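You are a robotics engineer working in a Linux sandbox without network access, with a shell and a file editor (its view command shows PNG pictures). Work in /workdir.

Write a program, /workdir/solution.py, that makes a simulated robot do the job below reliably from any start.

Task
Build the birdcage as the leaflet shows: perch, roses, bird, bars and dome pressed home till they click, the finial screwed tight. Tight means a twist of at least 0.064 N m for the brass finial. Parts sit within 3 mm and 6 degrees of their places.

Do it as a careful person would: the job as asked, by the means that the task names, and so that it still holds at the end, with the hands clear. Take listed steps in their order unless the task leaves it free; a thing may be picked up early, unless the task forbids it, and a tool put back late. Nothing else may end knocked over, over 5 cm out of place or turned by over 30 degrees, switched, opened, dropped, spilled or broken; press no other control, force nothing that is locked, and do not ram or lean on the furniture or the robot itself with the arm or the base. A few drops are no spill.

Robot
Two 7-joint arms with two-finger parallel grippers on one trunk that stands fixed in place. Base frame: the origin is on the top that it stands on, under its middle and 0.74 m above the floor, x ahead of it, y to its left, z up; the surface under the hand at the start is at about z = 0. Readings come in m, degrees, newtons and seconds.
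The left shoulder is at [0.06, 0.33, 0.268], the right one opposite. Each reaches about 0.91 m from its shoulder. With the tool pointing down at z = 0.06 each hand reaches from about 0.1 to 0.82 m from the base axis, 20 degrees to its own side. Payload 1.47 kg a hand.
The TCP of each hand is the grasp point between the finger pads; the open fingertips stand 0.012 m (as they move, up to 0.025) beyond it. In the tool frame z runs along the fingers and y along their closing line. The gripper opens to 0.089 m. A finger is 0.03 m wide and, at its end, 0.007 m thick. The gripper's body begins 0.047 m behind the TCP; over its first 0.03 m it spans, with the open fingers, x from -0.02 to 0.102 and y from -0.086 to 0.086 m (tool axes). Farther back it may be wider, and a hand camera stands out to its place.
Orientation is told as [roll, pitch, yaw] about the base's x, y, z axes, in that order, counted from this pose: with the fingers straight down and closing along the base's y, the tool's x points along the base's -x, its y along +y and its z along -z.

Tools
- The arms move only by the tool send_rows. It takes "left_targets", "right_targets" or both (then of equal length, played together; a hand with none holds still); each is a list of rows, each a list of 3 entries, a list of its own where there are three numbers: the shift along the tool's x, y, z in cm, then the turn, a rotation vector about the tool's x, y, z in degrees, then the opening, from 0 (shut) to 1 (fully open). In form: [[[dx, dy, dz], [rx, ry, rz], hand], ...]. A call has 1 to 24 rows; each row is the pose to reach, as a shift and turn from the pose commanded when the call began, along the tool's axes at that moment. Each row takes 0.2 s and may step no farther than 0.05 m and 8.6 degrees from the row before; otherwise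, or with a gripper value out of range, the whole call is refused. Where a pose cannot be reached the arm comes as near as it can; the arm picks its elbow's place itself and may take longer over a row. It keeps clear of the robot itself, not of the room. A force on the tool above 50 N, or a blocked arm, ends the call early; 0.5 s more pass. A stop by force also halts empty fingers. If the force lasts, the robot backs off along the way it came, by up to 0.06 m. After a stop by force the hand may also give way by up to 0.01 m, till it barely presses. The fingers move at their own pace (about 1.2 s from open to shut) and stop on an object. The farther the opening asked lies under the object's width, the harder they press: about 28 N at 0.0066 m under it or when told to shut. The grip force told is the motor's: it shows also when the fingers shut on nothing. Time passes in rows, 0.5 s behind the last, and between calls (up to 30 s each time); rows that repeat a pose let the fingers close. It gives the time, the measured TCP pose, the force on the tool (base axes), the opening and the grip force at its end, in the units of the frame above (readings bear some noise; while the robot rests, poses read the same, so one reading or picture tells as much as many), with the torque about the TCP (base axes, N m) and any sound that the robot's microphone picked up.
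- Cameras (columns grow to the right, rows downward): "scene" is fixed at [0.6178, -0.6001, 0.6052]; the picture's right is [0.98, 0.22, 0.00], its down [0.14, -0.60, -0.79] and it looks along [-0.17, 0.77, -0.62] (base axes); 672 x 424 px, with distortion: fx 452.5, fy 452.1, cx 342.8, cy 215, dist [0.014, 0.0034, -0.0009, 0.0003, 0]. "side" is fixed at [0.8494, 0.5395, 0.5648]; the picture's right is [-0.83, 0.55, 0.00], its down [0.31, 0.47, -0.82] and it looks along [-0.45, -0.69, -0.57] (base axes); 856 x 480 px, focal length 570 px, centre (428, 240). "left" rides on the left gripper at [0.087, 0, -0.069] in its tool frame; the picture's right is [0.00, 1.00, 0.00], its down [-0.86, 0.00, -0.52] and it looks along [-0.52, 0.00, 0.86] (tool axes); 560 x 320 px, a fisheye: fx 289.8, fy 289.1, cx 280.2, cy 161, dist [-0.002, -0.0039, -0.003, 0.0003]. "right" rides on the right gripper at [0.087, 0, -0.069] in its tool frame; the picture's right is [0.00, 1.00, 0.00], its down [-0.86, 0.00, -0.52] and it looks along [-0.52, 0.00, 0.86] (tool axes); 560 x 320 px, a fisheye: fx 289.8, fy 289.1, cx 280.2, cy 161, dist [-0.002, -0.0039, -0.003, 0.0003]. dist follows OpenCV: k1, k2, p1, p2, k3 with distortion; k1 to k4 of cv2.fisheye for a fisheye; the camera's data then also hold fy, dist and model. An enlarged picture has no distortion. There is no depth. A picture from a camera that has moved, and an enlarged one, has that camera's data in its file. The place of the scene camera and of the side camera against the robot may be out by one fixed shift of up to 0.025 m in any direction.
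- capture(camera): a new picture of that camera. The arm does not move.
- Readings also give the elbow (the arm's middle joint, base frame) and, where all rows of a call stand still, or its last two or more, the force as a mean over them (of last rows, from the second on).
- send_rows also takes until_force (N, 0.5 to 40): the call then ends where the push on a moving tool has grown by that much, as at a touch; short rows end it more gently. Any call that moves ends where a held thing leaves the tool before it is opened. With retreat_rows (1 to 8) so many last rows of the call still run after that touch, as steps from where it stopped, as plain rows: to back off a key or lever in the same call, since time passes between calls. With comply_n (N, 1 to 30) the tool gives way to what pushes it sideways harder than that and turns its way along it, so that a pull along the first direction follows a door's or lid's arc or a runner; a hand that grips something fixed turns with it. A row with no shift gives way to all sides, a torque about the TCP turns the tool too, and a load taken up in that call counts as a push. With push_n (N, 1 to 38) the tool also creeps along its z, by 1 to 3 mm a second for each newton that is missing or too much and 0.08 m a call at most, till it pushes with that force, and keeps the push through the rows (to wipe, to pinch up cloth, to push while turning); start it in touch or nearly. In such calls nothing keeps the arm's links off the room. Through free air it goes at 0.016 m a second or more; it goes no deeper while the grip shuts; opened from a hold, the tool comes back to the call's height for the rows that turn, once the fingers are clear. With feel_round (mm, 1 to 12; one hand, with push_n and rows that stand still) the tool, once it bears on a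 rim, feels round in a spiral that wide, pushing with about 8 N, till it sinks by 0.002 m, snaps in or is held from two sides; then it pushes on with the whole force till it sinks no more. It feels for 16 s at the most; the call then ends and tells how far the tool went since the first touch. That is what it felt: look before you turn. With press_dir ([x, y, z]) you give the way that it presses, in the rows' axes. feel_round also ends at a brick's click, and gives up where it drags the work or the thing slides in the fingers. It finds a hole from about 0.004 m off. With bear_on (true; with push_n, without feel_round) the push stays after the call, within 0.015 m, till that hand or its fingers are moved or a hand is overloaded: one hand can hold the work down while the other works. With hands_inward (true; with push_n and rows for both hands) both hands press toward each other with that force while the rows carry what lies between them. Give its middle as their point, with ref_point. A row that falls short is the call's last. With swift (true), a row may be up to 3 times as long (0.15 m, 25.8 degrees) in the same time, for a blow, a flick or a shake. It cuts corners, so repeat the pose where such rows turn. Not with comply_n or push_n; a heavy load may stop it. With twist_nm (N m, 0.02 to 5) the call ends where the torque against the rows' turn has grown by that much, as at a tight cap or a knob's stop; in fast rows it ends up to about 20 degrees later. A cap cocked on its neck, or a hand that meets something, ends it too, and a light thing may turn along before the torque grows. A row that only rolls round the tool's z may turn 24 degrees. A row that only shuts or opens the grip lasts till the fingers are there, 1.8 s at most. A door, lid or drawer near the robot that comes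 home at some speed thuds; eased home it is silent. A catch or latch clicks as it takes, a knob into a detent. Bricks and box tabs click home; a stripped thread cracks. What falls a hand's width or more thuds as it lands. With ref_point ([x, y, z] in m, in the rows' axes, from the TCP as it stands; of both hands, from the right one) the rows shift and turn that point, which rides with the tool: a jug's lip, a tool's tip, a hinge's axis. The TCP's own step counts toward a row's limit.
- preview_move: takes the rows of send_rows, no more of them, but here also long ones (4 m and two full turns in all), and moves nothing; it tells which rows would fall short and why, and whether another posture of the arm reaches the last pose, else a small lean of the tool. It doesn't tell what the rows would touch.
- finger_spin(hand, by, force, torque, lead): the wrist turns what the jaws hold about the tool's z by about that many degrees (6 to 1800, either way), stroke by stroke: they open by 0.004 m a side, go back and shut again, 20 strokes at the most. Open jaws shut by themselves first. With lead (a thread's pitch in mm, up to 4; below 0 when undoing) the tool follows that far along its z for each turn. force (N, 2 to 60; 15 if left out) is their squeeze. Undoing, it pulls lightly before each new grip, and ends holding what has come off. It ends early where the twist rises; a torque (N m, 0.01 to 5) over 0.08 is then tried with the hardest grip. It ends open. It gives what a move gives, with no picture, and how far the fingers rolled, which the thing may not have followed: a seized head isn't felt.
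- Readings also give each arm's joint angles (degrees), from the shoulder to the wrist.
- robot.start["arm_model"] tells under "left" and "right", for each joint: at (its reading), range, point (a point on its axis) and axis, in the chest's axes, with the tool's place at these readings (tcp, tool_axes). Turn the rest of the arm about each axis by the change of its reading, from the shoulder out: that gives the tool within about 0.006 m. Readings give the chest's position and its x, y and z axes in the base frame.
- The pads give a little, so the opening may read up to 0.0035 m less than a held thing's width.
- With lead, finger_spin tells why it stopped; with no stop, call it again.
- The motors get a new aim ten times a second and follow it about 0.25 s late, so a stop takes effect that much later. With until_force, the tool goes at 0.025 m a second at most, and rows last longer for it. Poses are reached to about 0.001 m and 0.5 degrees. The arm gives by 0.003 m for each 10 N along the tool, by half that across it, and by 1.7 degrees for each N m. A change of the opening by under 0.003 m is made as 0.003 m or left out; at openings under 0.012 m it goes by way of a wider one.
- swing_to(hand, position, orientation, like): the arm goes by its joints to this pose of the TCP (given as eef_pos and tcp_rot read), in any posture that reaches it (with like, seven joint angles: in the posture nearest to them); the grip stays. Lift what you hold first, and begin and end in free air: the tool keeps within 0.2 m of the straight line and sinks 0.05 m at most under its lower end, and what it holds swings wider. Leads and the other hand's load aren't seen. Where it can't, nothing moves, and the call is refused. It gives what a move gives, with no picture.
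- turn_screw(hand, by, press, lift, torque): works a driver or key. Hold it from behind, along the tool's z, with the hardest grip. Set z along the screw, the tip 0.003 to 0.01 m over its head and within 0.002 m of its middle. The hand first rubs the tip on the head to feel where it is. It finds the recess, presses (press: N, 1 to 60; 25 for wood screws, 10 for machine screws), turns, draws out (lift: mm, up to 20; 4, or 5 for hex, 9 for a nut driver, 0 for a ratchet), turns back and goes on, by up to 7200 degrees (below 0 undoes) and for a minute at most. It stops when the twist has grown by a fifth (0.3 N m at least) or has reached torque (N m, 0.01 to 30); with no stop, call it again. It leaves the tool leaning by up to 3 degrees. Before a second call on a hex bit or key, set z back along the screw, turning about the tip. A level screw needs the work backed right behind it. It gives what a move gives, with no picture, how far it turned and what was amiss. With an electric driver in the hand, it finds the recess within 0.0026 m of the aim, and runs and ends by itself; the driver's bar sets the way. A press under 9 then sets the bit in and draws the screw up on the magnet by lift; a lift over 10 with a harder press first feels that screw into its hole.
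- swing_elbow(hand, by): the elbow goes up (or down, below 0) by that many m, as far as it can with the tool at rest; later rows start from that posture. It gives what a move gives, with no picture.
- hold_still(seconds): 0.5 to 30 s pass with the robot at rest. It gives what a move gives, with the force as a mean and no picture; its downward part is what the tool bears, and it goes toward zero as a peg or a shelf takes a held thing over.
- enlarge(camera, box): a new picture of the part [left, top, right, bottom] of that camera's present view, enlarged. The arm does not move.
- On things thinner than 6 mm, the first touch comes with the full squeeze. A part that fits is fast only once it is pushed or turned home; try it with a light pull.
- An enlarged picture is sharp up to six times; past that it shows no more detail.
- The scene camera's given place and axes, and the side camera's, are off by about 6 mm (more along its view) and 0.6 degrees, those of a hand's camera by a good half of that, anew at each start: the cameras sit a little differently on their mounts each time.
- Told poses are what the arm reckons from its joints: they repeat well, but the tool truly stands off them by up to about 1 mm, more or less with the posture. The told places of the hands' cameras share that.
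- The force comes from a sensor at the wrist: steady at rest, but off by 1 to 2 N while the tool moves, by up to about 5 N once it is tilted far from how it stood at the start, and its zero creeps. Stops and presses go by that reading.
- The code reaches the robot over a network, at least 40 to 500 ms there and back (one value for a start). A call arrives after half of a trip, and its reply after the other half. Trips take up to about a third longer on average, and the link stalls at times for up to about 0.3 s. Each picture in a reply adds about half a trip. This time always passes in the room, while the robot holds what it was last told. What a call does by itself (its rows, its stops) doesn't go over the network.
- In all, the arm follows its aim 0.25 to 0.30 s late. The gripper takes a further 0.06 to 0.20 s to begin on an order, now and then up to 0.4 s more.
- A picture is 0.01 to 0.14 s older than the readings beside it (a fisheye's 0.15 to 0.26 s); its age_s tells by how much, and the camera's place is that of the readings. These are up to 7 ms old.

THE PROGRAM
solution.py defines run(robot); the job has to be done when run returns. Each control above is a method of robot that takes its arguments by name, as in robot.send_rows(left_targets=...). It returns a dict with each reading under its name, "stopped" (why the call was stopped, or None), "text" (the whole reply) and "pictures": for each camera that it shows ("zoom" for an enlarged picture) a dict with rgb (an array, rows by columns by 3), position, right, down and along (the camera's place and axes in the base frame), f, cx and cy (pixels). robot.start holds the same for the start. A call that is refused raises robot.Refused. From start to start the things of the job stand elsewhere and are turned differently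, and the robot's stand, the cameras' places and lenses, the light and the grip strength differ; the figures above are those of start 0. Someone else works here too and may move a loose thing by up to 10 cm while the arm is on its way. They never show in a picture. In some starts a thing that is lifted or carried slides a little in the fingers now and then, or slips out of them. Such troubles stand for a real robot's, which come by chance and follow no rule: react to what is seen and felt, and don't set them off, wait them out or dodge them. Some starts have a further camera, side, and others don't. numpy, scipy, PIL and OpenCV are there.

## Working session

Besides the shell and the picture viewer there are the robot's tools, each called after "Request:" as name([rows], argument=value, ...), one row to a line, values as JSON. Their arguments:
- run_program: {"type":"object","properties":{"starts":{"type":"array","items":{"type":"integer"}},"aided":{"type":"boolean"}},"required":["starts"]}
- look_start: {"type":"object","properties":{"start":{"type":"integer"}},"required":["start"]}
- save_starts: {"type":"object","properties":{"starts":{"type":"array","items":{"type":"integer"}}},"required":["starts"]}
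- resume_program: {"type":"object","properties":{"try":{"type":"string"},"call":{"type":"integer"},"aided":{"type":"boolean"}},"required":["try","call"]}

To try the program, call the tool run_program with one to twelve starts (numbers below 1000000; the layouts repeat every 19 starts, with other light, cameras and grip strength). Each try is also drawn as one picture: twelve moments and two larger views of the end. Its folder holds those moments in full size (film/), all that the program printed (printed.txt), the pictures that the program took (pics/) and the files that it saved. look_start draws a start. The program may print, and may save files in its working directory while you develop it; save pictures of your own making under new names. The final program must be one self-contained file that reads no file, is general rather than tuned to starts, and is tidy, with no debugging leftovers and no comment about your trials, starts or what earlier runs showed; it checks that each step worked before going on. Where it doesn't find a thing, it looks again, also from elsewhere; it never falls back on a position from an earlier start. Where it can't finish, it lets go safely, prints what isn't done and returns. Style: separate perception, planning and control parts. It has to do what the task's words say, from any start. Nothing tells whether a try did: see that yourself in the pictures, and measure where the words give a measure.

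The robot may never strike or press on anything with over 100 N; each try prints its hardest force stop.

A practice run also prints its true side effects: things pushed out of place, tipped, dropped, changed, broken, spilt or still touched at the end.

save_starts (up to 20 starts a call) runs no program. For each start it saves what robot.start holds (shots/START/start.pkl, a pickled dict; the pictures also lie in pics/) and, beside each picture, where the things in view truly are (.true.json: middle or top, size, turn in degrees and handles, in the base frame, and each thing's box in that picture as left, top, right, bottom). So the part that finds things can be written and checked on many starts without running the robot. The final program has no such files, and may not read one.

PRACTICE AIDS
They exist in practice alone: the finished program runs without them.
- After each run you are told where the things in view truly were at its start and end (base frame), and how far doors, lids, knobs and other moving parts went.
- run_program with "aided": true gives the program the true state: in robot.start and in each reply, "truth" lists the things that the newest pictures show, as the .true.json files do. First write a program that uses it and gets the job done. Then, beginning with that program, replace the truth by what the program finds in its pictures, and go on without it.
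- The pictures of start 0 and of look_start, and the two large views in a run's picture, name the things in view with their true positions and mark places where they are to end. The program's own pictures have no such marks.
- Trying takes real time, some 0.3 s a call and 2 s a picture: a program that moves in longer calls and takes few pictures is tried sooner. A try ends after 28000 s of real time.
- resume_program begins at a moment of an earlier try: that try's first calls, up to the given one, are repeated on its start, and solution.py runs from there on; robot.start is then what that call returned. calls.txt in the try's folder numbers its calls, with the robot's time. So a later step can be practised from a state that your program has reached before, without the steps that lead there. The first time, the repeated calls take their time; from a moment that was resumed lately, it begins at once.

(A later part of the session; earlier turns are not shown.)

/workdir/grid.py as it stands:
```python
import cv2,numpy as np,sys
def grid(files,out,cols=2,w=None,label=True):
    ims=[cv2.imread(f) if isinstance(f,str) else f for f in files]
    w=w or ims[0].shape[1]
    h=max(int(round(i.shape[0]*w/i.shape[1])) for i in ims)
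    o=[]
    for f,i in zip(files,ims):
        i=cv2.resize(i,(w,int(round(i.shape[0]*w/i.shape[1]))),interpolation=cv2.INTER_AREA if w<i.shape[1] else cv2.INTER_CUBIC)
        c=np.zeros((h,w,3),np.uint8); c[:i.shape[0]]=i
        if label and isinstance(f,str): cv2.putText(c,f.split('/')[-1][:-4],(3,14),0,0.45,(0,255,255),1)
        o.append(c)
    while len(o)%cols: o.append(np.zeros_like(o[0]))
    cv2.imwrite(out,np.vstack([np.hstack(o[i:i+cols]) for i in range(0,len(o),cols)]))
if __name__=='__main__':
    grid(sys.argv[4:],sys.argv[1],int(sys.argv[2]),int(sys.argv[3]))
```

```bash
cd /workdir; cat src/e_planning.py
```

```text
# ======================================================================================================
# Planning, part 1: the arms, the room they have, and the ways to hold each part
# ======================================================================================================

NO_WAY = float('inf')
GOOD_ENOUGH = 0.25        # a search doesn't go on for a saving as small as this
ROUGH = 45                # the cost of having to move a part before it can be taken properly
STAND_OFF = 45 * MM       # a hand comes in straight along its fingers from this far
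EASY_POSTURES = np.radians([(50, 0, -25, 100, 0, 75, 0), (80, 0, -55, 100, 0, 75, 0), (20, 0, 5, 100, 0, 75, 0)])
LINK_RADIUS = 0.05
REARMOST = -0.13          # the x behind which no link goes: the robot stands with its back to a wall


class Arm:
    """The kinematics of one arm; side is 1 for the left one and -1 for the right one."""

    def __init__(self, model, chest, side):
        self.side = side
        self.zero = np.radians(model['at'])
        self.low, self.high = np.radians(model['range']).T + np.radians([[6], [-6]])
        self.points, self.axes = carry(chest, model['point']), np.array(model['axis']) @ chest[:3, :3].T
        self.tool = chest @ pose(axes(model['tool_axes'][2], np.array(model['tool_axes'][0])), model['tcp'])
        self.shoulder = self.points[1]
        self.roll_sense = np.sign(self.axes[6] @ self.tool[:3, 2])

    def forward(self, joints):
        """The tool's pose, and a point on each joint's axis and that axis."""
        rotation, shift, points, directions = np.eye(3), ORIGIN, np.zeros((7, 3)), np.zeros((7, 3))
        for index, turned in enumerate(joints - self.zero):
            points[index], directions[index] = rotation @ self.points[index] + shift, rotation @ self.axes[index]
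            rotation = rotation @ cv2.Rodrigues(self.axes[index] * turned)[0]
            shift = points[index] - rotation @ self.points[index]
        return pose(rotation, shift) @ self.tool, points, directions

    def solve(self, tool, joints, wrap=False):
        """Joint angles near the given ones that reach this pose, or None; with wrap the wrist may roll right round."""
        for _ in range(40):
            reached, points, directions = self.forward(joints)
            error = twist_to(reached, tool) * (1, 1, 1, 0.3, 0.3, 0.3)
            size = np.linalg.norm(error)
            if size < 0.3 * MM:
                return joints if self.low[6] <= joints[6] <= self.high[6] else None
            slopes = np.vstack([np.cross(directions, reached[:3, 3] - points).T, 0.3 * directions.T])
            joints = joints + slopes.T @ np.linalg.solve(slopes @ slopes.T + 1e-4 * np.eye(6), error * min(1, 0.15 / size))
            roll = (joints[6] + np.pi) % (2 * np.pi) - np.pi if wrap else joints[6]
            joints = np.r_[np.clip(joints, self.low, self.high)[:6], roll]
        return None

    def rolled_towards(self, tool, joints):
        """These joint angles, with the last one set to bring the tool's x axis nearest to that of the pose."""
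        wanted = self.forward(joints)[0][:3, :3].T @ tool[:3, 0]
        return np.r_[joints[:6], joints[6] + self.roll_sense * np.radians(bearing(wanted))]

    def stages(self, start, end):
        """Postures on the even way from one to another, between which a load tips nearly straight; the end comes last.

        A swing that would tip a load to and fro, the robot makes by a way of its own, which heeds nothing in the room.
        """
        ups = [self.forward(joints)[0][2, :3] for joints in np.linspace(start, end, 9)]
        if max(angle_between(ups[0], up) + angle_between(up, ups[-1]) for up in ups) < angle_between(ups[0], ups[-1]) + 8:
            return [end]
        return self.stages(start, (start + end) / 2) + self.stages((start + end) / 2, end)

    def balls(self, joints):
        """The centres of balls that together make up the arm's links."""
        tool, points, directions = self.forward(joints)
        shoulder, wrist = points[1] - self.side * 0.085 * directions[1], points[5] + self.side * 0.045 * directions[5]
        corners = [shoulder, points[3], wrist, points[5], backed(tool, 0.2)[:3, 3]]
        return np.vstack([np.linspace(a, b, count) for a, b, count in zip(corners, corners[1:], (6, 6, 2, 3))])

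    def strain(self, joints):
        room = np.minimum(joints - self.low, self.high - joints)
        return 0.3 * np.sum((joints - EASY_POSTURES[0]) ** 2 * (1, 1, 1, 1, 1, 1, 0.1)) + np.sum(np.maximum(0.3 - room, 0)) * 5


def box_gap(opening, points, most=0.03):
    """The least distance, up to most, between the gripper and points that are told in the tool's frame."""
    points = np.column_stack([points[:, 0], np.abs(points[:, 1]), points[:, 2]])
    for low, high in np.delete(gripper_boxes(opening), np.s_[4:8], axis=0):
        near = points[(points[:, 2] > low[2] - most) & (points[:, 2] < high[2] + most) & (points[:, 1] < high[1] + most)]
        outside = np.maximum(np.maximum(low - near, near - high), 0)
        most = min(most, np.sqrt(np.einsum('ij,ij->i', outside, outside).min(initial=1)))
    return most


def crowding(gap, wanted=12 * MM):
    """The cost of passing this near to something."""
    return max(wanted / gap - 1, 0) if gap > wanted / 16 else NO_WAY


class Room:
    """What a hand has to keep clear of: the surfaces, the leaflet, the things and further points."""

    def __init__(self, scene, besides=(), further=()):
        self.scene = scene
        foot, low, high = scene.leaflet
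        leaflet = block((0, low, 0), (0, high, LEAFLET_HEIGHT), 6 * MM)
        leaflet[:, 0] = np.polyval(foot, leaflet[:, 1]) - leaflet[:, 2] / LEAFLET_SLOPE
        clouds = [thing.cloud for thing in scene.things(*besides)]
        self.cloud = thinned(np.vstack([leaflet, *clouds, *further]), 2.5 * MM)
        self.tree = cKDTree(self.cloud)

    def height(self, points, margin=0.0):
        """How far the lowest of these points is above the table, or the board with a margin round it."""
        return np.min(points[:, 2] - self.scene.surface(points[:, :2], margin))

    def floor_gap(self, tool, opening, margin=0.0):
        return self.height(carry(tool, np.vstack(gripper_solids(opening))), margin)

    def gripper_gap(self, tool, opening):
        local = carry(inverse(tool), self.cloud)
        return box_gap(opening, local[(local[:, 2] < 0.06) & (np.abs(local[:, 1]) < 0.12) & (np.abs(local[:, 0]) < 0.15)])

    def squeeze(self, tool, *openings):
        """The cost of the tightness in which a gripper comes in to a pose and works there with these openings."""
        if min(self.floor_gap(tool, opening) for opening in openings) < 1.2 * MM:
            return NO_WAY
        cost = crowding(min(self.gripper_gap(tool, opening) for opening in openings))
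        for distance in (0.02, STAND_OFF) if cost < NO_WAY else ():
            cost = max(cost, crowding(self.gripper_gap(backed(tool, distance), max(openings))))
        return cost + 6 * (cost < NO_WAY and self.floor_gap(tool, max(openings), 3 * MM) < 0)

    def gap(self, points, most=0.1):
        return self.tree.query(points, distance_upper_bound=most)[0].min(initial=most)

    def links_gap(self, arm, joints):
        balls = arm.balls(joints)
        return min(self.gap(balls), self.height(balls), balls[:, 0].min() - REARMOST) - LINK_RADIUS

    def sight_cost(self, point, camera):
        """The cost of the things that stand in the way of looking at a point."""
        way = np.linspace(point, camera, 40)
        return 3 * max(0.0, 1 - self.gap(way[way[:, 2] > point[2] + 0.018]) / 0.012)


@dataclass(frozen=True, eq=False)
class Grasp:
    tool: np.ndarray      # the tool's pose in the frame of the part
    width: float
    cost: float
    fits: bool            # whether the part can be fitted when it is held so
    rough: bool = False   # whether it is only good for moving the part to a free spot


def pinches(point, approach, closing, width, overlaps, offsets=(0,), cost=0.0, fits=False):
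    """Grasps with the fingertips so many mm past a point and the fingers' middle so many mm beside it.

    The first overlap and the first offset are the best ones. The camera may be on either side.
    """
    approach = unit(approach)
    across = unit(np.cross(closing, approach))
    for (i, overlap), (j, offset), side in itertools.product(enumerate(overlaps), enumerate(offsets), (1, -1)):
        centre = (np.array(point) + overlap * approach + offset * across) * MM - fingertips(width * MM) * approach
        yield Grasp(pose(axes(approach, side * across), centre), width * MM, cost + 0.5 * i + 0.4 * j, fits)


def leaning(point, width, overlaps, offsets, leans, cost=0.0):
    """Grasps across a part's z axis from its +x side, leaning by these angles towards its top."""
    return [grasp for lean in leans
            for grasp in pinches(point, turn(Y, -lean) @ -X, Y, width, overlaps, offsets, cost + abs(lean) / 40)]


def rolled(grasps, angles):
    return [replace(grasp, tool=pose(turn(Z, angle)) @ grasp.tool) for grasp in grasps for angle in angles]


TAIL = turn(Y, -32)
GRASPS = {
    perch: [*pinches((0, 0, 37), -Z, Y, 14, (14,), (0, 6), fits=True),
            *leaning((0, 0, 1.4), 18, (6, 3.5), (-6, 0, -11, 6, 11), (0, 15, -15, 30, -30)),
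            *leaning((0, 0, -5), 8, (6, 4), (-12,), (0,), cost=2)],
    rose: [*pinches((0, 0, 6), -Z, Y, 31.7, (7, 6), (0, 4, 7, 9), fits=True),
           *(grasp for lean, offsets in ((8, (0, 5, -5, 9)), (16, (5, 9)))
             for grasp in pinches((0, 0, 6), turn(Y, lean) @ -Z, Y, 31.7, (7,), offsets, lean / 8, True)),
           *pinches((0, 0, 6), -Z, Y, 31.7, (4.3,), (0, 4, 7), 15, True),
           *pinches((0, 0, -6), Z, Y, 3.8, (3.5,), (0, 6, 11))],
    bird: [*pinches((3, 0, 14.5), -Z, Y, 22, (5.5,), (0, -6, 6), fits=True),
           *rolled(leaning((0, 0, -5), 3.8, (7, 4), (-12.3,), (0,)), range(0, 360, 15)),
           *(grasp for side in (1, -1) for lean in (0, 20, -20) for grasp in pinches(
               (20, 0, 20) + 6 * TAIL[:, 0], TAIL @ turn(Z, lean) @ (side * Y), side * TAIL[:, 2], 4, (5,), (-12.5,), 3))],
    bar: [*pinches((0, 0, 96), -Z, Y, 12, (10,), fits=True),
          *(grasp for z, width, outward, cost in ((48, 6, 0, 0), (35, 6, 0, 0.4), (60, 6, 0, 0.8), (70, 6, 0, 1.2),
                                                  (24, 6, 0, 1.2), (2, 10, -9, 4), (96, 12, 9, 4))
            for lean, overlap, offset, extra in ((0, 3.5, outward, 0), (0, 2, outward, 6), (20, 2, -10.5, 5), (-20, 2, 10.5, 5),
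                                                 (35, 2.3, -12.6, 5), (-35, 2.3, 12.6, 5))
            for grasp in leaning((0, 0, z), width, (overlap,), (offset,), (lean,), cost + extra))],
    ring: [*pinches((50.6, 0, 4.5), -Z, X, 19.8, (3.5, 2.2), fits=True),
           *rolled([grasp for lean in (0, 30, -30, 60, -60) for grasp in pinches(
               (52, 0, 4.5), turn(Z, lean) @ -X, Z, 9, (6, 1), (0, 9, -9), abs(lean) / 40)], (0, 15, 30))],
    dome: [*pinches((0, 0, 56), -Z, Y, 22, (5,), (0, 6), fits=True), *pinches((42.5, 0, 0), Z, X, 10.9, (2.5,)),
           *rolled(leaning((40, 0, 24), 3.2, (6,), (0,), (0, 20), cost=2), [22.5])],
    finial: [*pinches((0, 0, 7.5), -Z, Y, 24, (3.5,), fits=True),
             *leaning((0, 0, 7.5), 24, (4,), (0, 8, -8), range(-75, 76, 15))],
}


def rough_grasps(thing):
    """Pinches from all sides in which the pads meet a thing at points that lie about opposite each other."""
    height = thing.middle[2] - thing.cloud[:, 2].min()
    for yaw, lean in itertools.product(range(0, 360, 15), (0, 15, -15, 30, -30, 45, 60)):
        frame = pose(turn(Z, yaw) @ turn(Y, lean) @ FINGERS_DOWN, thing.middle)
        cloud, rise = carry(inverse(frame), thing.cloud), frame[2, 0]
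        offsets = np.arange(cloud[:, 0].min() - 9 * MM, cloud[:, 0].max() + 12 * MM, 6 * MM)
        for offset, clearance in itertools.product(offsets, (1.6 * MM, 6 * MM, 13 * MM)):
            tips = (height - clearance + offset * rise - 16 * MM * abs(rise)) / -frame[2, 2]
            pinched = cloud[(np.abs(cloud[:, 0] - offset) < 15 * MM) & (cloud[:, 2] < tips)]
            if len(pinched) < 10:
                continue
            low, high = pinched[:, 1].min(), pinched[:, 1].max()
            touches = np.array([pinched[np.abs(pinched[:, 1] - side) < 0.5 * MM].mean(0) for side in (low, high)])
            askew = np.linalg.norm((touches[1] - touches[0])[::2]) / (high - low + 4 * MM)
            inside = min(tips - touches[:, 2].max(), 15 * MM - np.abs(touches[:, 0] - offset).max())
            if high - low < 0.07 and askew < 0.4 and inside > 1.5 * MM:
                tool = frame @ pose(position=(offset, (low + high) / 2, tips - fingertips(high - low)))
                cost = ROUGH + 15 * askew + 15 * MM / inside + 100 * abs(touches[:, 0].mean())
                cost += 20 * (thing.kind is rose and high - low < 0.027)      # its petals hold only across the rim
                yield Grasp(inverse(thing.place) @ tool, round(high - low, 3), cost, False, True)


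# ======================================================================================================
# Planning, part 2: choosing hands, grasps, places and routes
# ======================================================================================================

@dataclass
class Pick:
    hand: 'Hand'
    grasp: Grasp
    tool: np.ndarray
    opening: float        # of the fingers while they come in


def cheapest(options, *further):
    """The least cost among (cost, option) pairs and its option, or None. Further costs are added as they are needed."""
    queue = [(cost, index, 0, option) for index, (cost, option) in enumerate(options) if cost < NO_WAY]
    heapq.heapify(queue)
    while queue:
        cost, index, done, option = heapq.heappop(queue)
        if done == len(further):
            return cost + done * GOOD_ENOUGH, option
        cost += further[done](option) - GOOD_ENOUGH
        if cost < NO_WAY:
            heapq.heappush(queue, (cost, index, done + 1, option))
    return NO_WAY, None


def tilt_cost(tool):
    return (angle_between(tool[:3, 2], -Z) / 30) ** 2


def camera_aimed(hand, point, distance, along, fingers):
    """The tool pose at which a hand's camera looks along a direction at a point, with the fingers to one side."""
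    down = axes(along, fingers)[:, 0]
    return pose(axes(along, np.cross(down, along)), point - distance * unit(along)) @ inverse(hand.eye)


@functools.lru_cache(maxsize=None)
def meeting_spots(side):
    """Costs and poses for a handover: z points from the giver to the taker, x halfway between their fingers."""
    return [(5 * height + (abs(yaw) + abs(lean)) / 60,
             pose(turn(Z, yaw) @ turn(Y, lean) @ axes(-side * Y, -Z), (0.46, 0, height)))
            for height, yaw, lean in itertools.product((0.1, 0.17, 0.28), (0, 30, -30), (0, -25))]


class Planner:
    def __init__(self, scene, hands):
        self.scene, self.hands = scene, hands
< truncated lines 269-310 >
...rise), yaw))
                   for rise in (0.11, 0.16, 0.23) for yaw in range(0, 360, 30)]
        return cheapest(options, lambda tool: room.sight_cost(point, (tool @ hand.eye)[:3, 3]),
                        lambda tool: crowding(room.gripper_gap(tool, hand.opening), 0.03),
                        lambda tool: self.posture(hand, tool, room)[0])[1]

    def seating(self, hand, kind, grip, goal, width):
        """The cost of fitting a part that has the pose grip in a hand, and the tool's pose for it."""
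        room, tools = Room(self.scene, [plinth]), [place @ inverse(grip) for place in kind.alike(goal)]
        clearance = carry(tools[0], np.vstack(gripper_solids(width)))[:, 2].min() - PLINTH_TOP
        return cheapest([(tilt_cost(tool) + crowding(clearance + kind.peg - kind.entry, 6 * MM), tool) for tool in tools],
                        lambda tool: room.squeeze(tool, width + 6 * MM), lambda tool: self.stance(hand, tool, room, goal[:3, 3]))

    def picking(self, thing, sequel):
        """The least cost of picking a thing up and going on from there, and the Pick for it."""
        best = self.best_pick(thing, thing.kind.alike(thing.place), GRASPS[thing.kind], sequel)
        if best[0] > ROUGH + 15 and thing.kind not in (bar, ring, dome):
            return min(best, self.best_pick(thing, [thing.place], rough_grasps(thing), lambda *_: 0), key=lambda pair: pair[0])
        return best

    def best_pick(self, thing, places, grasps, sequel):
        room, options = Room(self.scene, [thing]), []
        for place, grasp in itertools.product(places, grasps):
            tool = place @ grasp.tool
            if tool[2, 2] < -0.3:
                cost = grasp.cost + tilt_cost(tool) + 8 * tool[2, 1] ** 2 + (0 if grasp.fits else 12)
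                cost += 4 * sum(np.linalg.norm(twist_to(tried, tool) / spread(10, 25)) < 1 for tried in self.in_vain)
                options += [(cost + extra + max(0, -8 * hand.arm.side * tool[1, 3]),
                             Pick(hand, grasp, tool, round(grasp.width + 2 * slack * MM, 4)))
                            for hand in self.hands for slack, extra in ((6, 0), (4, 0.5), (2.5, 1.5))]
        return cheapest(options, lambda pick: room.squeeze(pick.tool, pick.grasp.width, pick.opening),
                        lambda pick: self.stance(pick.hand, pick.tool, room, thing.middle),
                        lambda pick: sequel(pick.hand, pick.grasp))

    def sequel(self, kind, goal):
        """A function that tells the cost of getting a part to its goal once a hand holds it by a grasp."""
        @functools.lru_cache(maxsize=None)
        def cost_of(hand, grasp):
            grip = inverse(grasp.tool)
            if grasp.fits:
                return self.seating(hand, kind, grip, goal, grasp.width)[0]
            cost = self.handover(hand, kind, grip, grasp.width)[0] / 3
            return cost if cost < NO_WAY else 20 + self.setting_down(hand, kind, grip, grasp.width)[0]

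        return cost_of

    def choosing(self, kind, sequel):
        """Of the loose things of a kind, the one that is in the way or else easiest to take, and its Pick or None."""
        things = self.scene.of_kind(kind)
        in_the_way = [thing for thing in things if thing.score > SURE and self.scene.on_plinth(thing.cloud[:, :2]).any()]
        picks = [(*self.picking(thing, sequel), thing) for thing in in_the_way or things]
        _, pick, thing = min(picks, default=(NO_WAY, None, None),
                             key=lambda option: min(option[0], 99) - 5 * option[2].score + 50 * (option[2].score < SURE))
        return thing, pick

    def still_good(self, pick, tool, thing):
        """Whether a Pick can be made with the tool at this pose in place of the planned one."""
        return (np.linalg.norm(twist_to(pick.tool, tool) / spread(8, 16)) < 1
                and Room(self.scene, [thing]).squeeze(shifted(tool, 1.5 * MM * Z), pick.grasp.width, pick.opening) < NO_WAY)

    def withdrawal(self, hand):
        """Two poses for a hand that has just grasped something: back along its fingers or else aside, and up till it is free."""
        room, rises = Room(self.scene), np.linspace(0.01, 0.13, 13)
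        ways = [-STAND_OFF * hand.aim[:3, 2]] + [length * (heading(yaw) + 0.2 * Z) for length in (0.006, 0.015, 0.04, 0.09)
                                                 for yaw in range(0, 360, 15)]

        def gaps(shifts):
            return np.array([self.gap_at(hand, shifted(hand.aim, shift), room) for shift in shifts])

        def rubbing(way):
            path = [*np.linspace(6 * MM * unit(way), way, int(np.linalg.norm(way) / (4 * MM))), *(way + np.outer(rises, Z))]
            return np.sum(np.maximum(1 - gaps(path) / (3 * MM), 0))

        _, way = cheapest([(min(index, 1), way) for index, way in enumerate(ways)], rubbing)
        rise = max(rises[gaps(way + np.outer(rises - 0.01, Z)) < 8 * MM], default=0)
        return shifted(hand.aim, way), shifted(hand.aim, way + rise * Z)

    def sighting(self, hand, tool):
        """Two poses from which a hand's camera sees the cage from different sides, the last being the given one."""
        room = Room(self.scene)
        pivot = pose(position=carry(tool, hand.load.place[:3, 3]))
        options = [(abs(abs(roll) - 90) / 30 + 30 * lift, shifted(pivot, lift * Z) @ pose(turn(Z, roll)) @ inverse(pivot) @ tool)
                   for roll in (90, -90, 60, -60, 120, -120) for lift in (0, 0.03, 0.07)]
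        _, other = cheapest(options,
                            lambda post: crowding(self.gap_at(hand, post, room), 0.02) + self.posture(hand, post, room)[0])
        return [other, tool]

    def handover(self, giver, kind, grip, opening):
        """The cost of handing a part over, and the giver's pose for it and the other hand's Pick."""
        taker, room, options = self.other(giver), Room(self.scene), []
        giver_cloud = np.vstack(gripper_solids(opening))
        for place, grasp in itertools.product(kind.alike(grip, 45), [grasp for grasp in GRASPS[kind] if grasp.fits]):
            local, spread_to = place @ grasp.tool, round(grasp.width + 12 * MM, 4)
            cramp = crowding(box_gap(spread_to, carry(inverse(local), giver_cloud), 6 * MM), 6 * MM)
            if cramp < NO_WAY:
                meeting = inverse(pose(axes(Z - local[:3, 2], Z + local[:3, 2] + X / 100), place[:3, 3]))
                for cost, spot in meeting_spots(giver.arm.side):
                    tool = spot @ meeting
                    options.append((grasp.cost + cramp + cost, (tool, Pick(taker, grasp, tool @ local, spread_to))))
        return cheapest(options, lambda option: crowding(room.gap(carry(option[0] @ grip, kind.shape.cloud)), 0.03),
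                        lambda option: (room.squeeze(option[0], opening + 12 * MM)
                                        + room.squeeze(option[1].tool, option[1].opening)),
                        lambda option: self.stance(giver, option[0], room) + self.stance(taker, option[1].tool, room))

    def free_spots(self, room, count=6):
        """The places on the board that lie farthest from everything."""
        spots = cells_of(TABLE)[::5, ::5].reshape(-1, 2)
        spots = spots[(self.scene.beyond_board(spots) < -0.04) & (np.abs(spots[:, 1]) < 0.3)]
        free = room.tree.query(np.insert(spots, 2, 0.03, axis=1))[0] + 0.1 * spots[:, 0]
        for _ in range(count):
            spot = spots[np.argmax(free)]
            free[np.linalg.norm(spots - spot, axis=1) < 0.08] = 0
            yield np.r_[spot, BOARD_HEIGHT]

    def setting_down(self, hand, kind, grip, opening):
        """The cost of setting a part down in a free spot, as handily as may be, and its pose there."""
        room, options = Room(self.scene), []
        for spot, (rank, (up, lift)) in itertools.product(self.free_spots(room), enumerate(kind.rests)):
            rest = resting(kind, up, 0)
            for place in kind.alike(rest) if lift == 0 else ():
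                for yaw in range(0, 360, 30) if (place @ inverse(grip))[2, 2] < -0.3 and abs(up[2]) < 1 else (0,):
                    there = pose(turn(Z, yaw), spot) @ place
                    options.append((9 * rank + tilt_cost(there @ inverse(grip)), there))

        def regrasp_cost(place):
            return NO_WAY if self.best_pick(Thing(kind, place), kind.alike(place), GRASPS[kind], lambda *_: 0)[1] is None else 0

        return cheapest(options,
                        lambda place: room.squeeze(shifted(place @ inverse(grip), 4 * MM * Z), opening, opening + 8 * MM),
                        lambda place: self.stance(hand, place @ inverse(grip), room), regrasp_cost)

    def lowering(self, hand):
        """A pose over a free spot from which a hand can go straight down till its load touches."""
        room, centred = Room(self.scene), pose(position=-hand.load.middle * (1, 1, 0))
        options = [(rank + abs(yaw - 130) / 100, fingers_down(spot + 0.2 * Z, yaw * hand.arm.side) @ centred)
                   for rank, spot in enumerate(self.free_spots(room)) for yaw in range(-50, 310, 30)]
        return cheapest(options, lambda tool: room.squeeze(shifted(tool, -0.17 * Z), hand.opening + 10 * MM),
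                        lambda tool: self.posture(hand, tool, room)[0] + self.stance(hand, shifted(tool, -0.17 * Z), room))[1]

    def tamping(self, hand, thing):
        """The pose at which a hand's shut fingers bear on the top of a fitted thing."""
        over = fingers_down((thing.kind.shape.cloud[:, 2].max() + fingertips(0)) * Z, 0)
        return self.seating(hand, thing.kind, inverse(over), thing.place, 0)[1]

    def gauging(self, hand):
        """A point, three poses in which a hand shows the foot of its load there, and the other hand's pose to see it."""
        room, watcher, side = Room(self.scene), self.other(hand), hand.arm.side
        foot = carry(hand.load.place, -hand.load.kind.peg / 2 * Z)
        options = []
        for x, y, height, yaw in itertools.product((0.47, 0.52, 0.42), (0, 0.08, -0.08), (0.09, 0.15, 0.24, 0.3), (0, 20, -20)):
            point, lean = np.array([x, y, height]), turn(Z, yaw) @ turn(X, -25 * side)
            shown = [pose(lean @ turn(Z, side * roll) @ FINGERS_DOWN, point) @ pose(position=-foot[2] * Z)
                     for roll in (40, 140, 240)]
            options.append((4 * height + 3 * abs(y) + abs(yaw) / 60,
                            (point, shown, camera_aimed(watcher, point, 0.2, lean @ (side * Y), Z))))

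        def view_cost(option):
            point, along = option[0], (option[2] @ watcher.eye)[:3, 2]
            behind = np.linspace(point - 0.2 * along, point + along * (point[2] - BOARD_HEIGHT) / -along[2], 50)
            return min(crowding(room.gap(behind), 0.025), 2) + crowding(room.gap(point[None]), 0.04)

        def poses(option):
            return [(watcher, option[2])] + [(hand, tool) for tool in option[1]]

        return cheapest(options, view_cost,
                        lambda option: sum(crowding(room.gripper_gap(tool, who.opening), 0.025) for who, tool in poses(option)),
                        lambda option: sum(self.posture(who, tool, room)[0] for who, tool in poses(option)) / 2)[1]

    def gap_at(self, hand, tool, room):
        """The least gap round a hand and its load at a pose."""
        gaps = [room.gripper_gap(tool, hand.opening), room.floor_gap(tool, hand.opening)]
        if hand.load:
            cloud = carry(tool, hand.load.cloud)
            gaps += [room.gap(cloud, 0.03), room.height(cloud)]
        return min(gaps)

    def passable(self, hand, start, end, room):
        """Whether the arm, the gripper and the load keep clear of everything on a swing between two postures.

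        The tool may go as even turns of the joints take it, in a straight line, or anywhere between the two.
        """
        count = int(np.abs((end - start) * (3, 3, 3, 3, 2, 2, 1)).max() / 0.1) + 2
        first, last = (hand.arm.forward(joints)[0][:3, 3] for joints in (start, end))
        least = min(room.links_gap(hand.arm, start) - MM, MM)
        for joints, straight in zip(np.linspace(start, end, count), np.linspace(first, last, count)):
            tool = hand.arm.forward(joints)[0]
            aside = straight - tool[:3, 3]
            shifts = np.linspace(ORIGIN, aside, int(np.linalg.norm(aside) / 0.02 + 1.8))
            margin = 15 * MM + 0.1 * min(np.linalg.norm(straight - first), np.linalg.norm(straight - last), 0.1)
            if room.links_gap(hand.arm, joints) < least or any(self.gap_at(hand, shifted(tool, shift), room) < margin
                                                               for shift in shifts):
                return False
        return True

    def lifts(self, hand, tool, room):
        """The heights above a pose to and from which a hand can go straight."""
        least = min(self.gap_at(hand, tool, room), 8 * MM) - MM
        free = itertools.takewhile(lambda lift: self.gap_at(hand, shifted(tool, lift * Z), room) > least,
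                                   np.arange(17) * 15 * MM)
        return list(free)[::3]

    def routes(self, hand, tool):
        """Ways to a pose: a pose straight above the hand, one above the aim, and a posture for that.

        The lowest way comes first. Where the robot doesn't take that it may go round about, so the highest ones follow.
        """
        room, here = self.room_for(hand), hand.aim
        starts = {rise: hand.arm.solve(shifted(here, rise * Z), hand.joints) for rise in self.lifts(hand, here, room)}
        ends = {drop: self.posture(hand, shifted(tool, drop * Z), room)[1] for drop in self.lifts(hand, tool, room)}
        pairs = sorted(itertools.product(starts, ends), key=sum)

        def free(pairs):
            for rise, drop in pairs:
                start, end = starts[rise], ends[drop]
                if start is not None and end is not None and self.passable(hand, start, end, room):
                    yield shifted(here, rise * Z), shifted(tool, drop * Z), end

        return itertools.chain(itertools.islice(free(pairs), 1), itertools.islice(free(reversed(pairs)), 7))

    def way_out(self, hand):
        """A pose nearby that a hemmed-in hand reaches by going straight, best along its fingers; None if it has room."""
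        room, here = self.room_for(hand), hand.pose

        def tightness(tool):
            joints = hand.arm.solve(tool, hand.joints)
            gap = -0.02 if joints is None else min(self.gap_at(hand, tool, room), room.links_gap(hand.arm, joints) + 0.01)
            return max(1 - gap / 0.02, 0) ** 2

        ways = [-here[:3, 2], Z] + [unit(heading(yaw) + rise * Z) for rise in (1, 0.1) for yaw in range(0, 360, 30)]
        return None if tightness(here) == 0 else cheapest(
            [(0.5 * min(index, 1), shifted(here, STAND_OFF * way)) for index, way in enumerate(ways)],
            lambda tool: sum(tightness(between(here, tool, share)) for share in np.linspace(0.1, 1, 10)))[1]
```

```bash
cd /workdir; ls runs/063_start163 runs/063_start163/pics | head -80; sed -n 255,300p runs/063_start163/log.txt | cut -c1-200
```

```text
runs/063_start163:
calls.txt
film
film.png
log.txt
n001.pkl
n001_calibrate.jpg
n002.pkl
n002_calibrate.jpg
n003.pkl
n003_survey.jpg
n004.pkl
n004_inspect.jpg
n005.pkl
n005_inspect.jpg
n006.pkl
n006_inspect.jpg
n007.pkl
n007_inspect.jpg
n008.pkl
n008_handover.jpg
n009.pkl
n009_gauge.jpg
n010.pkl
n010_sight.jpg
n011.pkl
n011_inspect.jpg
n012.pkl
n012_inspect.jpg
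n013.pkl
n013_inspect.jpg
n014.pkl
n014_gauge.jpg
n015.pkl
n015_sight.jpg
n016.pkl
n016_inspect.jpg
n017.pkl
n017_inspect.jpg
n018.pkl
n018_inspect.jpg
n019.pkl
n019_gauge.jpg
n020.pkl
n020_sight.jpg
n021.pkl
n021_inspect.jpg
n022.pkl
n022_inspect.jpg
n023.pkl
n023_survey.jpg
n024.pkl
n024_inspect.jpg
n025.pkl
n025_inspect.jpg
n026.pkl
n026_handover.jpg
n027.pkl
n027_gauge.jpg
n028.pkl
n028_sight.jpg
n029.pkl
n029_heading.jpg
n030.pkl
n030_heading.jpg
p001.png
p002.png
p003.png
p004.png
p005.png
p006.png
p007.png
p008.png
p009.png
p010.png
p011.png
p012.png
p013.png
p014.png
p015.png
 285  513.9    80 step 3
 285  513.9    80 route left [0.5447 0.1939 0.103 ] [0.4638 0.0852 0.0665] [0.4638 0.0852 0.0665] [ 52.  16. -21. 128.  10.  37. -81.]
 286  515.2    80 
 286  515.2    80 PRINT The bird slipped out of the fingers.
 286  515.2    81 step 3
 287  517.5    81 route left [0.5447 0.1939 0.103 ] [0.4624 0.0593 0.2633] [0.4624 0.0593 0.2633] [ 53.  -8. -28. 126.  31.  52. -83.]
 288  519.9    81 swung 0 True 5
 292  521.1    81 route left [0.4624 0.0593 0.2633] [0.4624 0.2093 0.2633] [0.4624 0.2093 0.2633] [ 47. -18. -41. 130.  22.  61. -93.]
 293  523.6    81 swung 0 True 1
 297  524.8    81 route left [0.4624 0.2093 0.2633] [0.4624 0.3893 0.2633] [0.4624 0.3893 0.2633] [  45.  -14.  -64.  120.   18.   76. -113.]
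 298  527.4    81 swung 0 True 2
 302  528.6    81 route left [0.4624 0.3893 0.2633] [0.42 0.42 0.3 ] [0.42 0.42 0.3 ] [ 37. -29. -41. 125. -19.  79. -56.]
 303  531.7    81 swung 0 True 1
 303  531.7    81 route right [ 0.42 -0.42  0.3 ] [ 0.4609 -0.0614  0.2614] [ 0.4609 -0.0614  0.2614] [ 53.  -9. -29. 126.  32.  52. -84.]
 304  534.5    81 swung 0 True 1
 308  535.7    82 route right [ 0.4609 -0.0614  0.2614] [ 0.4609 -0.2114  0.2614] [ 0.4609 -0.2114  0.2614] [ 47. -18. -42. 131.  22.  61. -94.]
 309  538.0    82 swung 0 True 2
 313  539.2    82 route right [ 0.4609 -0.2114  0.2614] [ 0.4609 -0.3914  0.2614] [ 0.4609 -0.3914  0.2614] [  45.  -13.  -65.  120.   18.   76. -114.]
 314  541.8    82 swung 0 True 2
 318  543.0    91 survey [023]
        plinth 0.88 [379.8   0.2  19.5] [-0.  0.  1.]
        perch 0.00 [379.8   0.2  43.5] [-0.  0.  1.]
        rose 0.00 [399.5 -20.9  30. ] [-0.  0.  1.]
        rose 0.00 [399.9  21.1  30. ] [-0.  0.  1.]
        ring 0.64 [ 474.6 -204.9   23.6] [-0.01 -0.01  1.  ]
        dome 0.80 [461.2 204.   51.4] [-0. -0.  1.]
        bird 0.62 [543.6 193.2  23.6] [ 0.91  0.18 -0.37]
        finial 0.56 [547.7 258.4  24.9] [-0. -0.  1.]
        bar 0.64 [344.9 170.3  75.1] [ 0.01 -0.    1.  ]
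        bar 0.60 [ 344.5 -170.1   75. ] [ 0.01 -0.    1.  ]
        bar 0.60 [344.6 259.5  75.4] [0. 0. 1.]
        bar 0.59 [345.  215.5  75.3] [ 0.01 -0.    1.  ]
        bar 0.59 [344.8 125.1  75.4] [ 0. -0.  1.]
        bar 0.59 [ 344.8 -215.3   75.6] [0. 0. 1.]
        bar 0.52 [ 344.9 -124.9   75.4] [ 0. -0.  1.]
        bar 0.41 [ 344.8 -259.9   75.4] [ 0. -0.  1.]
        stand 0.49 [523.4 -85.4  18. ] [-0.  0.  1.]
        stand 0.44 [ 345.4 -215.    18.1] [-0.  0.  1.]
        stand 0.44 [ 345.4 -260.2   18. ] [-0.  0.  1.]
        stand 0.43 [524.5 -15.2  18. ] [0. 0. 1.]
        stand 0.43 [ 345.3 -125.    18. ] [-0. -0.  1.]
        stand 0.42 [524.9 116.2  18. ] [0. 0. 1.]
        stand 0.42 [525.8  54.1  18. ] [-0.  0.  1.]
        stand 0.41 [345.5 215.1  18.1] [-0. -0.  1.]
        stand 0.40 [ 345.4 -170.1   18. ] [-0. -0.  1.]
        stand 0.40 [345.6 125.4  18. ] [-0.  0.  1.]
```

```bash
cd /workdir; python3 grid.py /tmp/b.png 2 1200 runs/063_start163/n022_inspect.jpg runs/063_start163/n025_inspect.jpg; sed -n 300,330p runs/063_start163/log.txt | cut -c1-200; grep -h -E " pick .* True " runs/05[6-7]_*/log.txt 2>/dev/null | head; for r in runs/0[3-6]*_start*/; do f=$r/log.txt; [ -f $f ] && grep -H -A12 -E " pick (left|right) True" $f | grep -E "pick|grasp|PRINT|withdrawal" | cut -c1-160; done | tail -90
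```

```text
        stand 0.40 [345.6 125.4  18. ] [-0.  0.  1.]
        stand 0.40 [345.5 260.3  18. ] [-0. -0.  1.]
        stand 0.40 [345.8 170.3  18. ] [-0.  0.  1.]
 318  543.0    91 step 3 surveyed
 319  555.0    92 route right [ 0.4609 -0.3914  0.2614] [ 0.42 -0.42  0.3 ] [ 0.42 -0.42  0.3 ] [ 37. -29. -41. 125. -19.  79. -56.]
 320  557.2    92 swung 0 True 1
 320  557.2    92 route left [0.42 0.42 0.3 ] [0.5436 0.1932 0.1444] [0.5436 0.1932 0.1444] [  44.   13.  -30.  117.    8.   52. -140.]
 321  560.0    92 swung 0 True 3
 323  561.2    93 inspect bird True 0.6498 [0.5424 0.1934 0.0236] [ 0.9148  0.1885 -0.3571] [024]
 323  561.2    93 pick right 63 False [0.525  0.1734 0.0486] [-0.3972  0.5796 -0.7116] 0.0158
 324  564.4    93 route left [0.5436 0.1932 0.1444] [0.42 0.42 0.3 ] [0.42 0.42 0.3 ] [ 37. -29. -41. 125. -19.  79. -56.]
 325  567.0    93 swung 0 True 1
 325  567.0    93 route right [ 0.42 -0.42  0.3 ] [0.5428 0.1473 0.0807] [0.5428 0.1473 0.0807] [ 49.  59. -31.  66.  72.  82.  -1.]
 326  569.9    93 swung 0 True 4
 328  571.1    94 inspect bird True 0.6498 [0.5433 0.1938 0.0236] [ 0.9143  0.192  -0.3566] [025]
 332  578.6    94 grasp 0 0.004 25.9 [0.7 0.1 0.3]
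 332  578.6    94 withdrawal [ 17.95 -26.12  31.95] 0
 334  583.2    94 route right [0.5439 0.1476 0.0805] [ 0.46   -0.0265  0.1706] [ 0.46   -0.0265  0.1706] [  59.    4.  -35.  132.   68.   47. -115.]
 335  586.6    94 swung 0 True 2
 335  586.6    94 route left [0.42 0.42 0.3 ] [0.4579 0.0573 0.2244] [0.4579 0.0573 0.2244] [ 60.  -7. -39. 133.  54.  48. -61.]
 336  589.1    94 swung 0 True 4
 340  591.8    95 handover 0.8315171 [ 1.65  0.03  1.86  1.12 -0.72  4.13] [026]
 344  599.0    95 grasp 0 0.0216 28 [ 0.8  1.7 -1.5]
 346  602.5    95 route right [ 0.46   -0.0724  0.2167] [ 0.42 -0.42  0.3 ] [ 0.42 -0.42  0.3 ] [ 37. -29. -41. 125. -19.  79. -56.]
 347  605.0    95 swung 0 True 1
 348  607.0    95 route left [0.4603 0.0283 0.1921] [ 0.47   -0.0637  0.1249] [ 0.47   -0.0637  0.1249] [  53.   18.  -15.  117.   42.   36. -133.]
 349  609.5    95 swung 0 True 1
 349  609.5    95 route right [ 0.42 -0.42  0.3 ] [ 0.4691 -0.1453  0.1662] [ 0.4691 -0.1453  0.1662] [ 54.  -3. -42. 135.  43.  48.  72.]
 350  613.0    95 swung 0 True 6
 350  613.0    95 route left [ 0.47   -0.0637  0.1249] [ 0.47   -0.0637  0.1249] [ 0.47   -0.0637  0.1249] [  53.   18.  -15.  117.   42.   36. -133.]
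 352  614.3    95 route left [ 0.47   -0.0637  0.1699] [ 0.47   -0.0637  0.2599] [ 0.47   -0.0637  0.1249] [ 55.   7. -19. 109.  29.  52. -18.]
runs/035_start125//log.txt: 294  551.3   105 pick left True False [0.4257 0.0129 0.0591] [-0.  0. -1.] 0.04
runs/035_start125//log.txt- 302  574.8   105 grasp 0.03 0.0299 0.1 [-0.2 -0.2  0. ]
runs/035_start125//log.txt- 303  576.5   105 grasp 0.02586 0.0275 4.7 [-0.2 -0.3  0.1]
runs/035_start125//log.txt- 305  579.4   105 grasp 0.02281 0.0272 12.6 [-0.3 -0.3  0.1]
runs/035_start125//log.txt- 307  582.5   105 grasp 0.02164 0.0272 14.5 [-0.2 -0.3  0. ]
runs/035_start125//log.txt: 320  618.0   115 pick left True False [0.4565 0.0868 0.0372] [ 0.  0. -1.] 0.042
runs/035_start125//log.txt- 328  636.6   115 grasp 0.032 0.0328 0.9 [-0.3 -0.1  0.1]
runs/035_start125//log.txt- 329  637.9   115 grasp 0.02805 0.032 12.8 [-0.4 -0.1  0.2]
runs/035_start125//log.txt- 331  640.9   115 grasp 0.02693 0.032 13.9 [-0.3 -0.1  0.2]
runs/035_start125//log.txt- 344  672.0   121 pick left 4 True [0.4525 0.0862 0.0419] [ 0.5629  0.325  -0.76  ] 0.0437
runs/035_start125//log.txt: 409  786.6   126 pick left True False [0.5451 0.1918 0.0354] [ 0.  0. -1.] 0.061
runs/035_start125//log.txt- 417  802.5   126 grasp 0 0.0488 27.3 [0.2 0.  0. ]
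runs/035_start125//log.txt- 427  822.8   127 PRINT The bird is not where it was seen.
runs/035_start125//log.txt:1308 2256.2   228 pick right True False [ 0.4943 -0.0206  0.0408] [-0.183  -0.183  -0.9659] 0.038
runs/035_start125//log.txt-1316 2274.7   228 grasp 0 0.0252 27.5 [0.4 0.  0.4]
runs/035_start125//log.txt-1327 2316.9   261 pick right 19 False [ 0.5197 -0.2787  0.0427] [-0.0935 -0.136  -0.9863] 0.036
runs/035_start125//log.txt-1335 2344.2   261 grasp 0 0.0236 28 [ 0.3 -0.1  0. ]
runs/036_start135//log.txt:  72  139.9    54 pick right True False [ 0.5214 -0.1302  0.0376] [ 0.  0. -1.] 0.026
runs/036_start135//log.txt-  80  157.4    55 grasp 0 0.0127 27.6 [-0.1  0.   0.1]
runs/036_start135//log.txt-  91  180.4    57 pick left 4 False [0.4318 0.1006 0.0415] [-0.105   0.0007 -0.9945] 0.03
runs/036_start135//log.txt-  99  194.6    57 grasp 0 0.0176 27.6 [-0.2  0.   0.4]
runs/036_start136//log.txt: 238  435.1   156 pick left True False [0.276  0.1467 0.038 ] [ 0. -0. -1.] 0.032
runs/036_start136//log.txt: 245  453.9   164 pick left True False [0.2763 0.1459 0.038 ] [ 0.  0. -1.] 0.032
runs/036_start136//log.txt- 256  480.2   165 grasp 0.022 0.0224 0.2 [0.5 0.5 0.3]
runs/036_start136//log.txt- 257  481.3   165 grasp 0.01788 0.018 1.7 [-0.4  0.   0.4]
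runs/036_start136//log.txt- 258  483.1   165 grasp 0.01412 0.0168 8.1 [-0.2 -0.1  0.2]
runs/036_start136//log.txt- 260  486.4   165 grasp 0.01188 0.0108 0.1 [-0.3  0.1  0.6]
runs/036_start136//log.txt- 261  488.0   165 grasp 0.007738 0.0084 0 [-0.2  0.   0.4]
runs/036_start136//log.txt- 262  489.3   165 PRINT The fingers did not close on the rose.
runs/036_start136//log.txt: 311  584.5   249 pick right True False [0.2832 0.1433 0.0408] [ 0.183  -0.183  -0.9659] 0.015
runs/036_start136//log.txt- 322  610.6   249 grasp 0 0.0036 25 [-0.3  0.9  1.6]
runs/036_start136//log.txt- 338  667.7   337 pick left 34 False [0.4442 0.084  0.0476] [ 0.5111  0.1369 -0.8486] 0.0158
runs/036_start144//log.txt:  60  130.7    44 pick right True False [ 0.2701 -0.0984  0.0285] [ 0. -0. -1.] 0.063
runs/036_start144//log.txt-  69  156.5    45 grasp 0 0.0516 27.2 [-0.1  0.1  0.6]
runs/036_start144//log.txt-  82  189.4    48 pick left 4 False [0.4408 0.0901 0.0408] [-0.0869 -0.0003 -0.9962] 0.03
runs/036_start144//log.txt-  90  207.5    49 grasp 0 0.0176 27.6 [-0.5 -0.2  0.1]
runs/036_start144//log.txt: 279  588.5    83 pick left True False [0.5445 0.1927 0.0354] [ 0.  0. -1.] 0.061
runs/036_start144//log.txt- 287  606.6    83 grasp 0 0.0476 25.7 [ 0.7 -0.3  3.1]
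runs/036_start144//log.txt- 288  608.2    84 PRINT The left hand was stopped: stopped in row 4 (left hand): the held thing left the tool; the commanded pose is 
runs/036_start144//log.txt- 289  610.9    84 PRINT The bird slipped out of the fingers.
runs/042_start154//log.txt:  72  142.0    53 pick right True False [ 0.5207 -0.13    0.0377] [ 0.  0. -1.] 0.026
runs/042_start154//log.txt-  80  160.9    53 grasp 0 0.0131 27.8 [-0.2 -0.2  0.2]
runs/042_start154//log.txt-  91  184.6    55 pick left 4 False [0.4319 0.1006 0.0409] [-0.0888  0.0005 -0.996 ] 0.03
runs/042_start154//log.txt-  99  199.5    56 grasp 0 0.0173 27.5 [0.3 0.2 0.4]
runs/042_start155//log.txt: 248  479.7   135 pick left True False [0.5322 0.0934 0.0373] [-0. -0. -1.] 0.041
runs/042_start155//log.txt- 257  504.5   136 grasp 0.031 0.0311 0.9 [ 0.6  0.2 -0.2]
runs/042_start155//log.txt- 258  505.7   136 grasp 0.02705 0.0307 8 [0.4 0.2 0. ]
runs/042_start155//log.txt- 260  508.3   136 grasp 0.02479 0.0307 12.4 [ 0.3  0.3 -0.1]
runs/042_start155//log.txt- 262  511.1   136 grasp 0.02357 0.0307 16.3 [0.5 0.3 0. ]
runs/050_start163//log.txt:  60  110.6    42 pick right True False [ 0.27   -0.0979  0.0295] [-0. -0. -1.] 0.063
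runs/050_start163//log.txt-  69  132.7    42 grasp 0 0.0512 27.3 [ 0.1 -0.1 -0.3]
runs/050_start163//log.txt-  69  132.7    42 withdrawal [ 1.57 -0.49 44.97] 0
runs/050_start163//log.txt-  81  159.0    44 pick left 4 False [0.441  0.0903 0.0407] [-0.0858  0.0005 -0.9963] 0.03
runs/050_start163//log.txt: 364  672.3   145 pick left True False [0.5446 0.1933 0.0354] [-0.  0. -1.] 0.061
runs/050_start163//log.txt- 372  687.7   146 grasp 0 0.048 26.8 [-0.5  0.3  2.5]
runs/050_start163//log.txt- 372  687.7   146 withdrawal [-0.12 -0.16 45.  ] 0
runs/050_start163//log.txt- 373  689.3   146 PRINT The bird slipped out of the fingers.
runs/050_start164//log.txt: 234  364.5    74 pick left True False [0.5041 0.1436 0.0372] [-0.  0. -1.] 0.042
runs/050_start164//log.txt- 242  381.2    75 grasp 0.032 0.0333 2.4 [ 0.1  0.6 -0.2]
runs/050_start164//log.txt- 243  382.2    75 grasp 0.0284 0.0328 11 [0.  0.6 0. ]
runs/050_start164//log.txt- 245  384.7    75 grasp 0.02686 0.0328 14.2 [0.1 0.7 0. ]
runs/050_start164//log.txt- 245  384.7    75 withdrawal [ 0.  0. 45.] 0
runs/050_start164//log.txt: 261  416.3    81 pick left True False [0.5269 0.2873 0.0373] [ 0.  0. -1.] 0.043
runs/050_start164//log.txt- 269  432.2    82 grasp 0.033 0.0328 0.1 [ 0.   0.4 -0.4]
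runs/050_start164//log.txt- 270  433.5    82 grasp 0.02886 0.0317 4.9 [ 0.   0.4 -0.1]
runs/050_start164//log.txt- 272  435.8    82 grasp 0.02586 0.0312 12 [ 0.   0.5 -0.2]
runs/050_start164//log.txt- 274  438.3    82 grasp 0.02455 0.0312 16 [0.  0.5 0. ]
runs/050_start164//log.txt- 274  438.3    82 withdrawal [ 0.  0. 45.] 0
runs/063_start158//log.txt: 259  487.6   102 pick right True False [0.2808 0.1675 0.038 ] [-0. -0. -1.] 0.028
runs/063_start158//log.txt- 268  508.5   102 grasp 0.022 0.0221 0.6 [ 0.6 -0.3  1.1]
runs/063_start158//log.txt- 269  510.1   102 grasp 0.01798 0.0208 6.3 [-0.2 -0.2  0.3]
runs/063_start158//log.txt- 271  512.5   102 grasp 0.01531 0.0208 13.1 [-0.4  0.   0.1]
runs/063_start158//log.txt- 271  512.5   102 withdrawal [ 0.  0. 45.] 0
runs/063_start163//log.txt:  60  108.0    40 pick right True False [ 0.2702 -0.098   0.0257] [ 0. -0. -1.] 0.063
runs/063_start163//log.txt-  69  130.4    41 grasp 0 0.0512 26.9 [ 0.1  0.1 -0.1]
runs/063_start163//log.txt-  69  130.4    41 withdrawal [-0.53 -0.1  45.  ] 0
runs/063_start163//log.txt: 276  497.2    80 pick left True False [0.5446 0.1934 0.0354] [ 0.  0. -1.] 0.061
runs/063_start163//log.txt- 284  512.6    80 grasp 0 0.048 25.8 [-0.8  0.3  3.2]
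runs/063_start163//log.txt- 284  512.6    80 withdrawal [-0.48 -0.07 45.  ] 0
runs/063_start163//log.txt- 285  513.9    80 PRINT The left hand was stopped: stopped in row 3 (left hand): the held thing left the tool; the commanded pose is 
runs/063_start163//log.txt- 286  515.2    80 PRINT The bird slipped out of the fingers.
runs/063_start182//log.txt:  61  103.7    40 pick right True False [ 0.2692 -0.0995  0.0241] [ 0. -0. -1.] 0.063
runs/063_start182//log.txt:  66  117.4    46 pick right True False [ 0.2698 -0.0995  0.0241] [ 0. -0. -1.] 0.063
runs/063_start182//log.txt-  77  141.5    46 grasp 0 0.0511 27.2 [-0.4  0.6  0.2]
runs/063_start182//log.txt-  77  141.5    46 withdrawal [ 1.35  0.1  44.98] 0
runs/063_start182//log.txt: 289  501.8    88 pick left True False [0.5443 0.1932 0.0354] [-0.  0. -1.] 0.061
runs/063_start182//log.txt- 297  516.1    88 grasp 0 0.0479 27.2 [-0.7  0.1  2.9]
runs/063_start182//log.txt- 297  516.1    88 withdrawal [-0.33  0.01 45.  ] 0
runs/063_start182//log.txt- 298  517.1    88 PRINT The left hand was stopped: stopped in row 3 (left hand): the held thing left the tool; the commanded pose is 
runs/063_start182//log.txt- 299  519.6    88 PRINT The bird slipped out of the fingers.
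```

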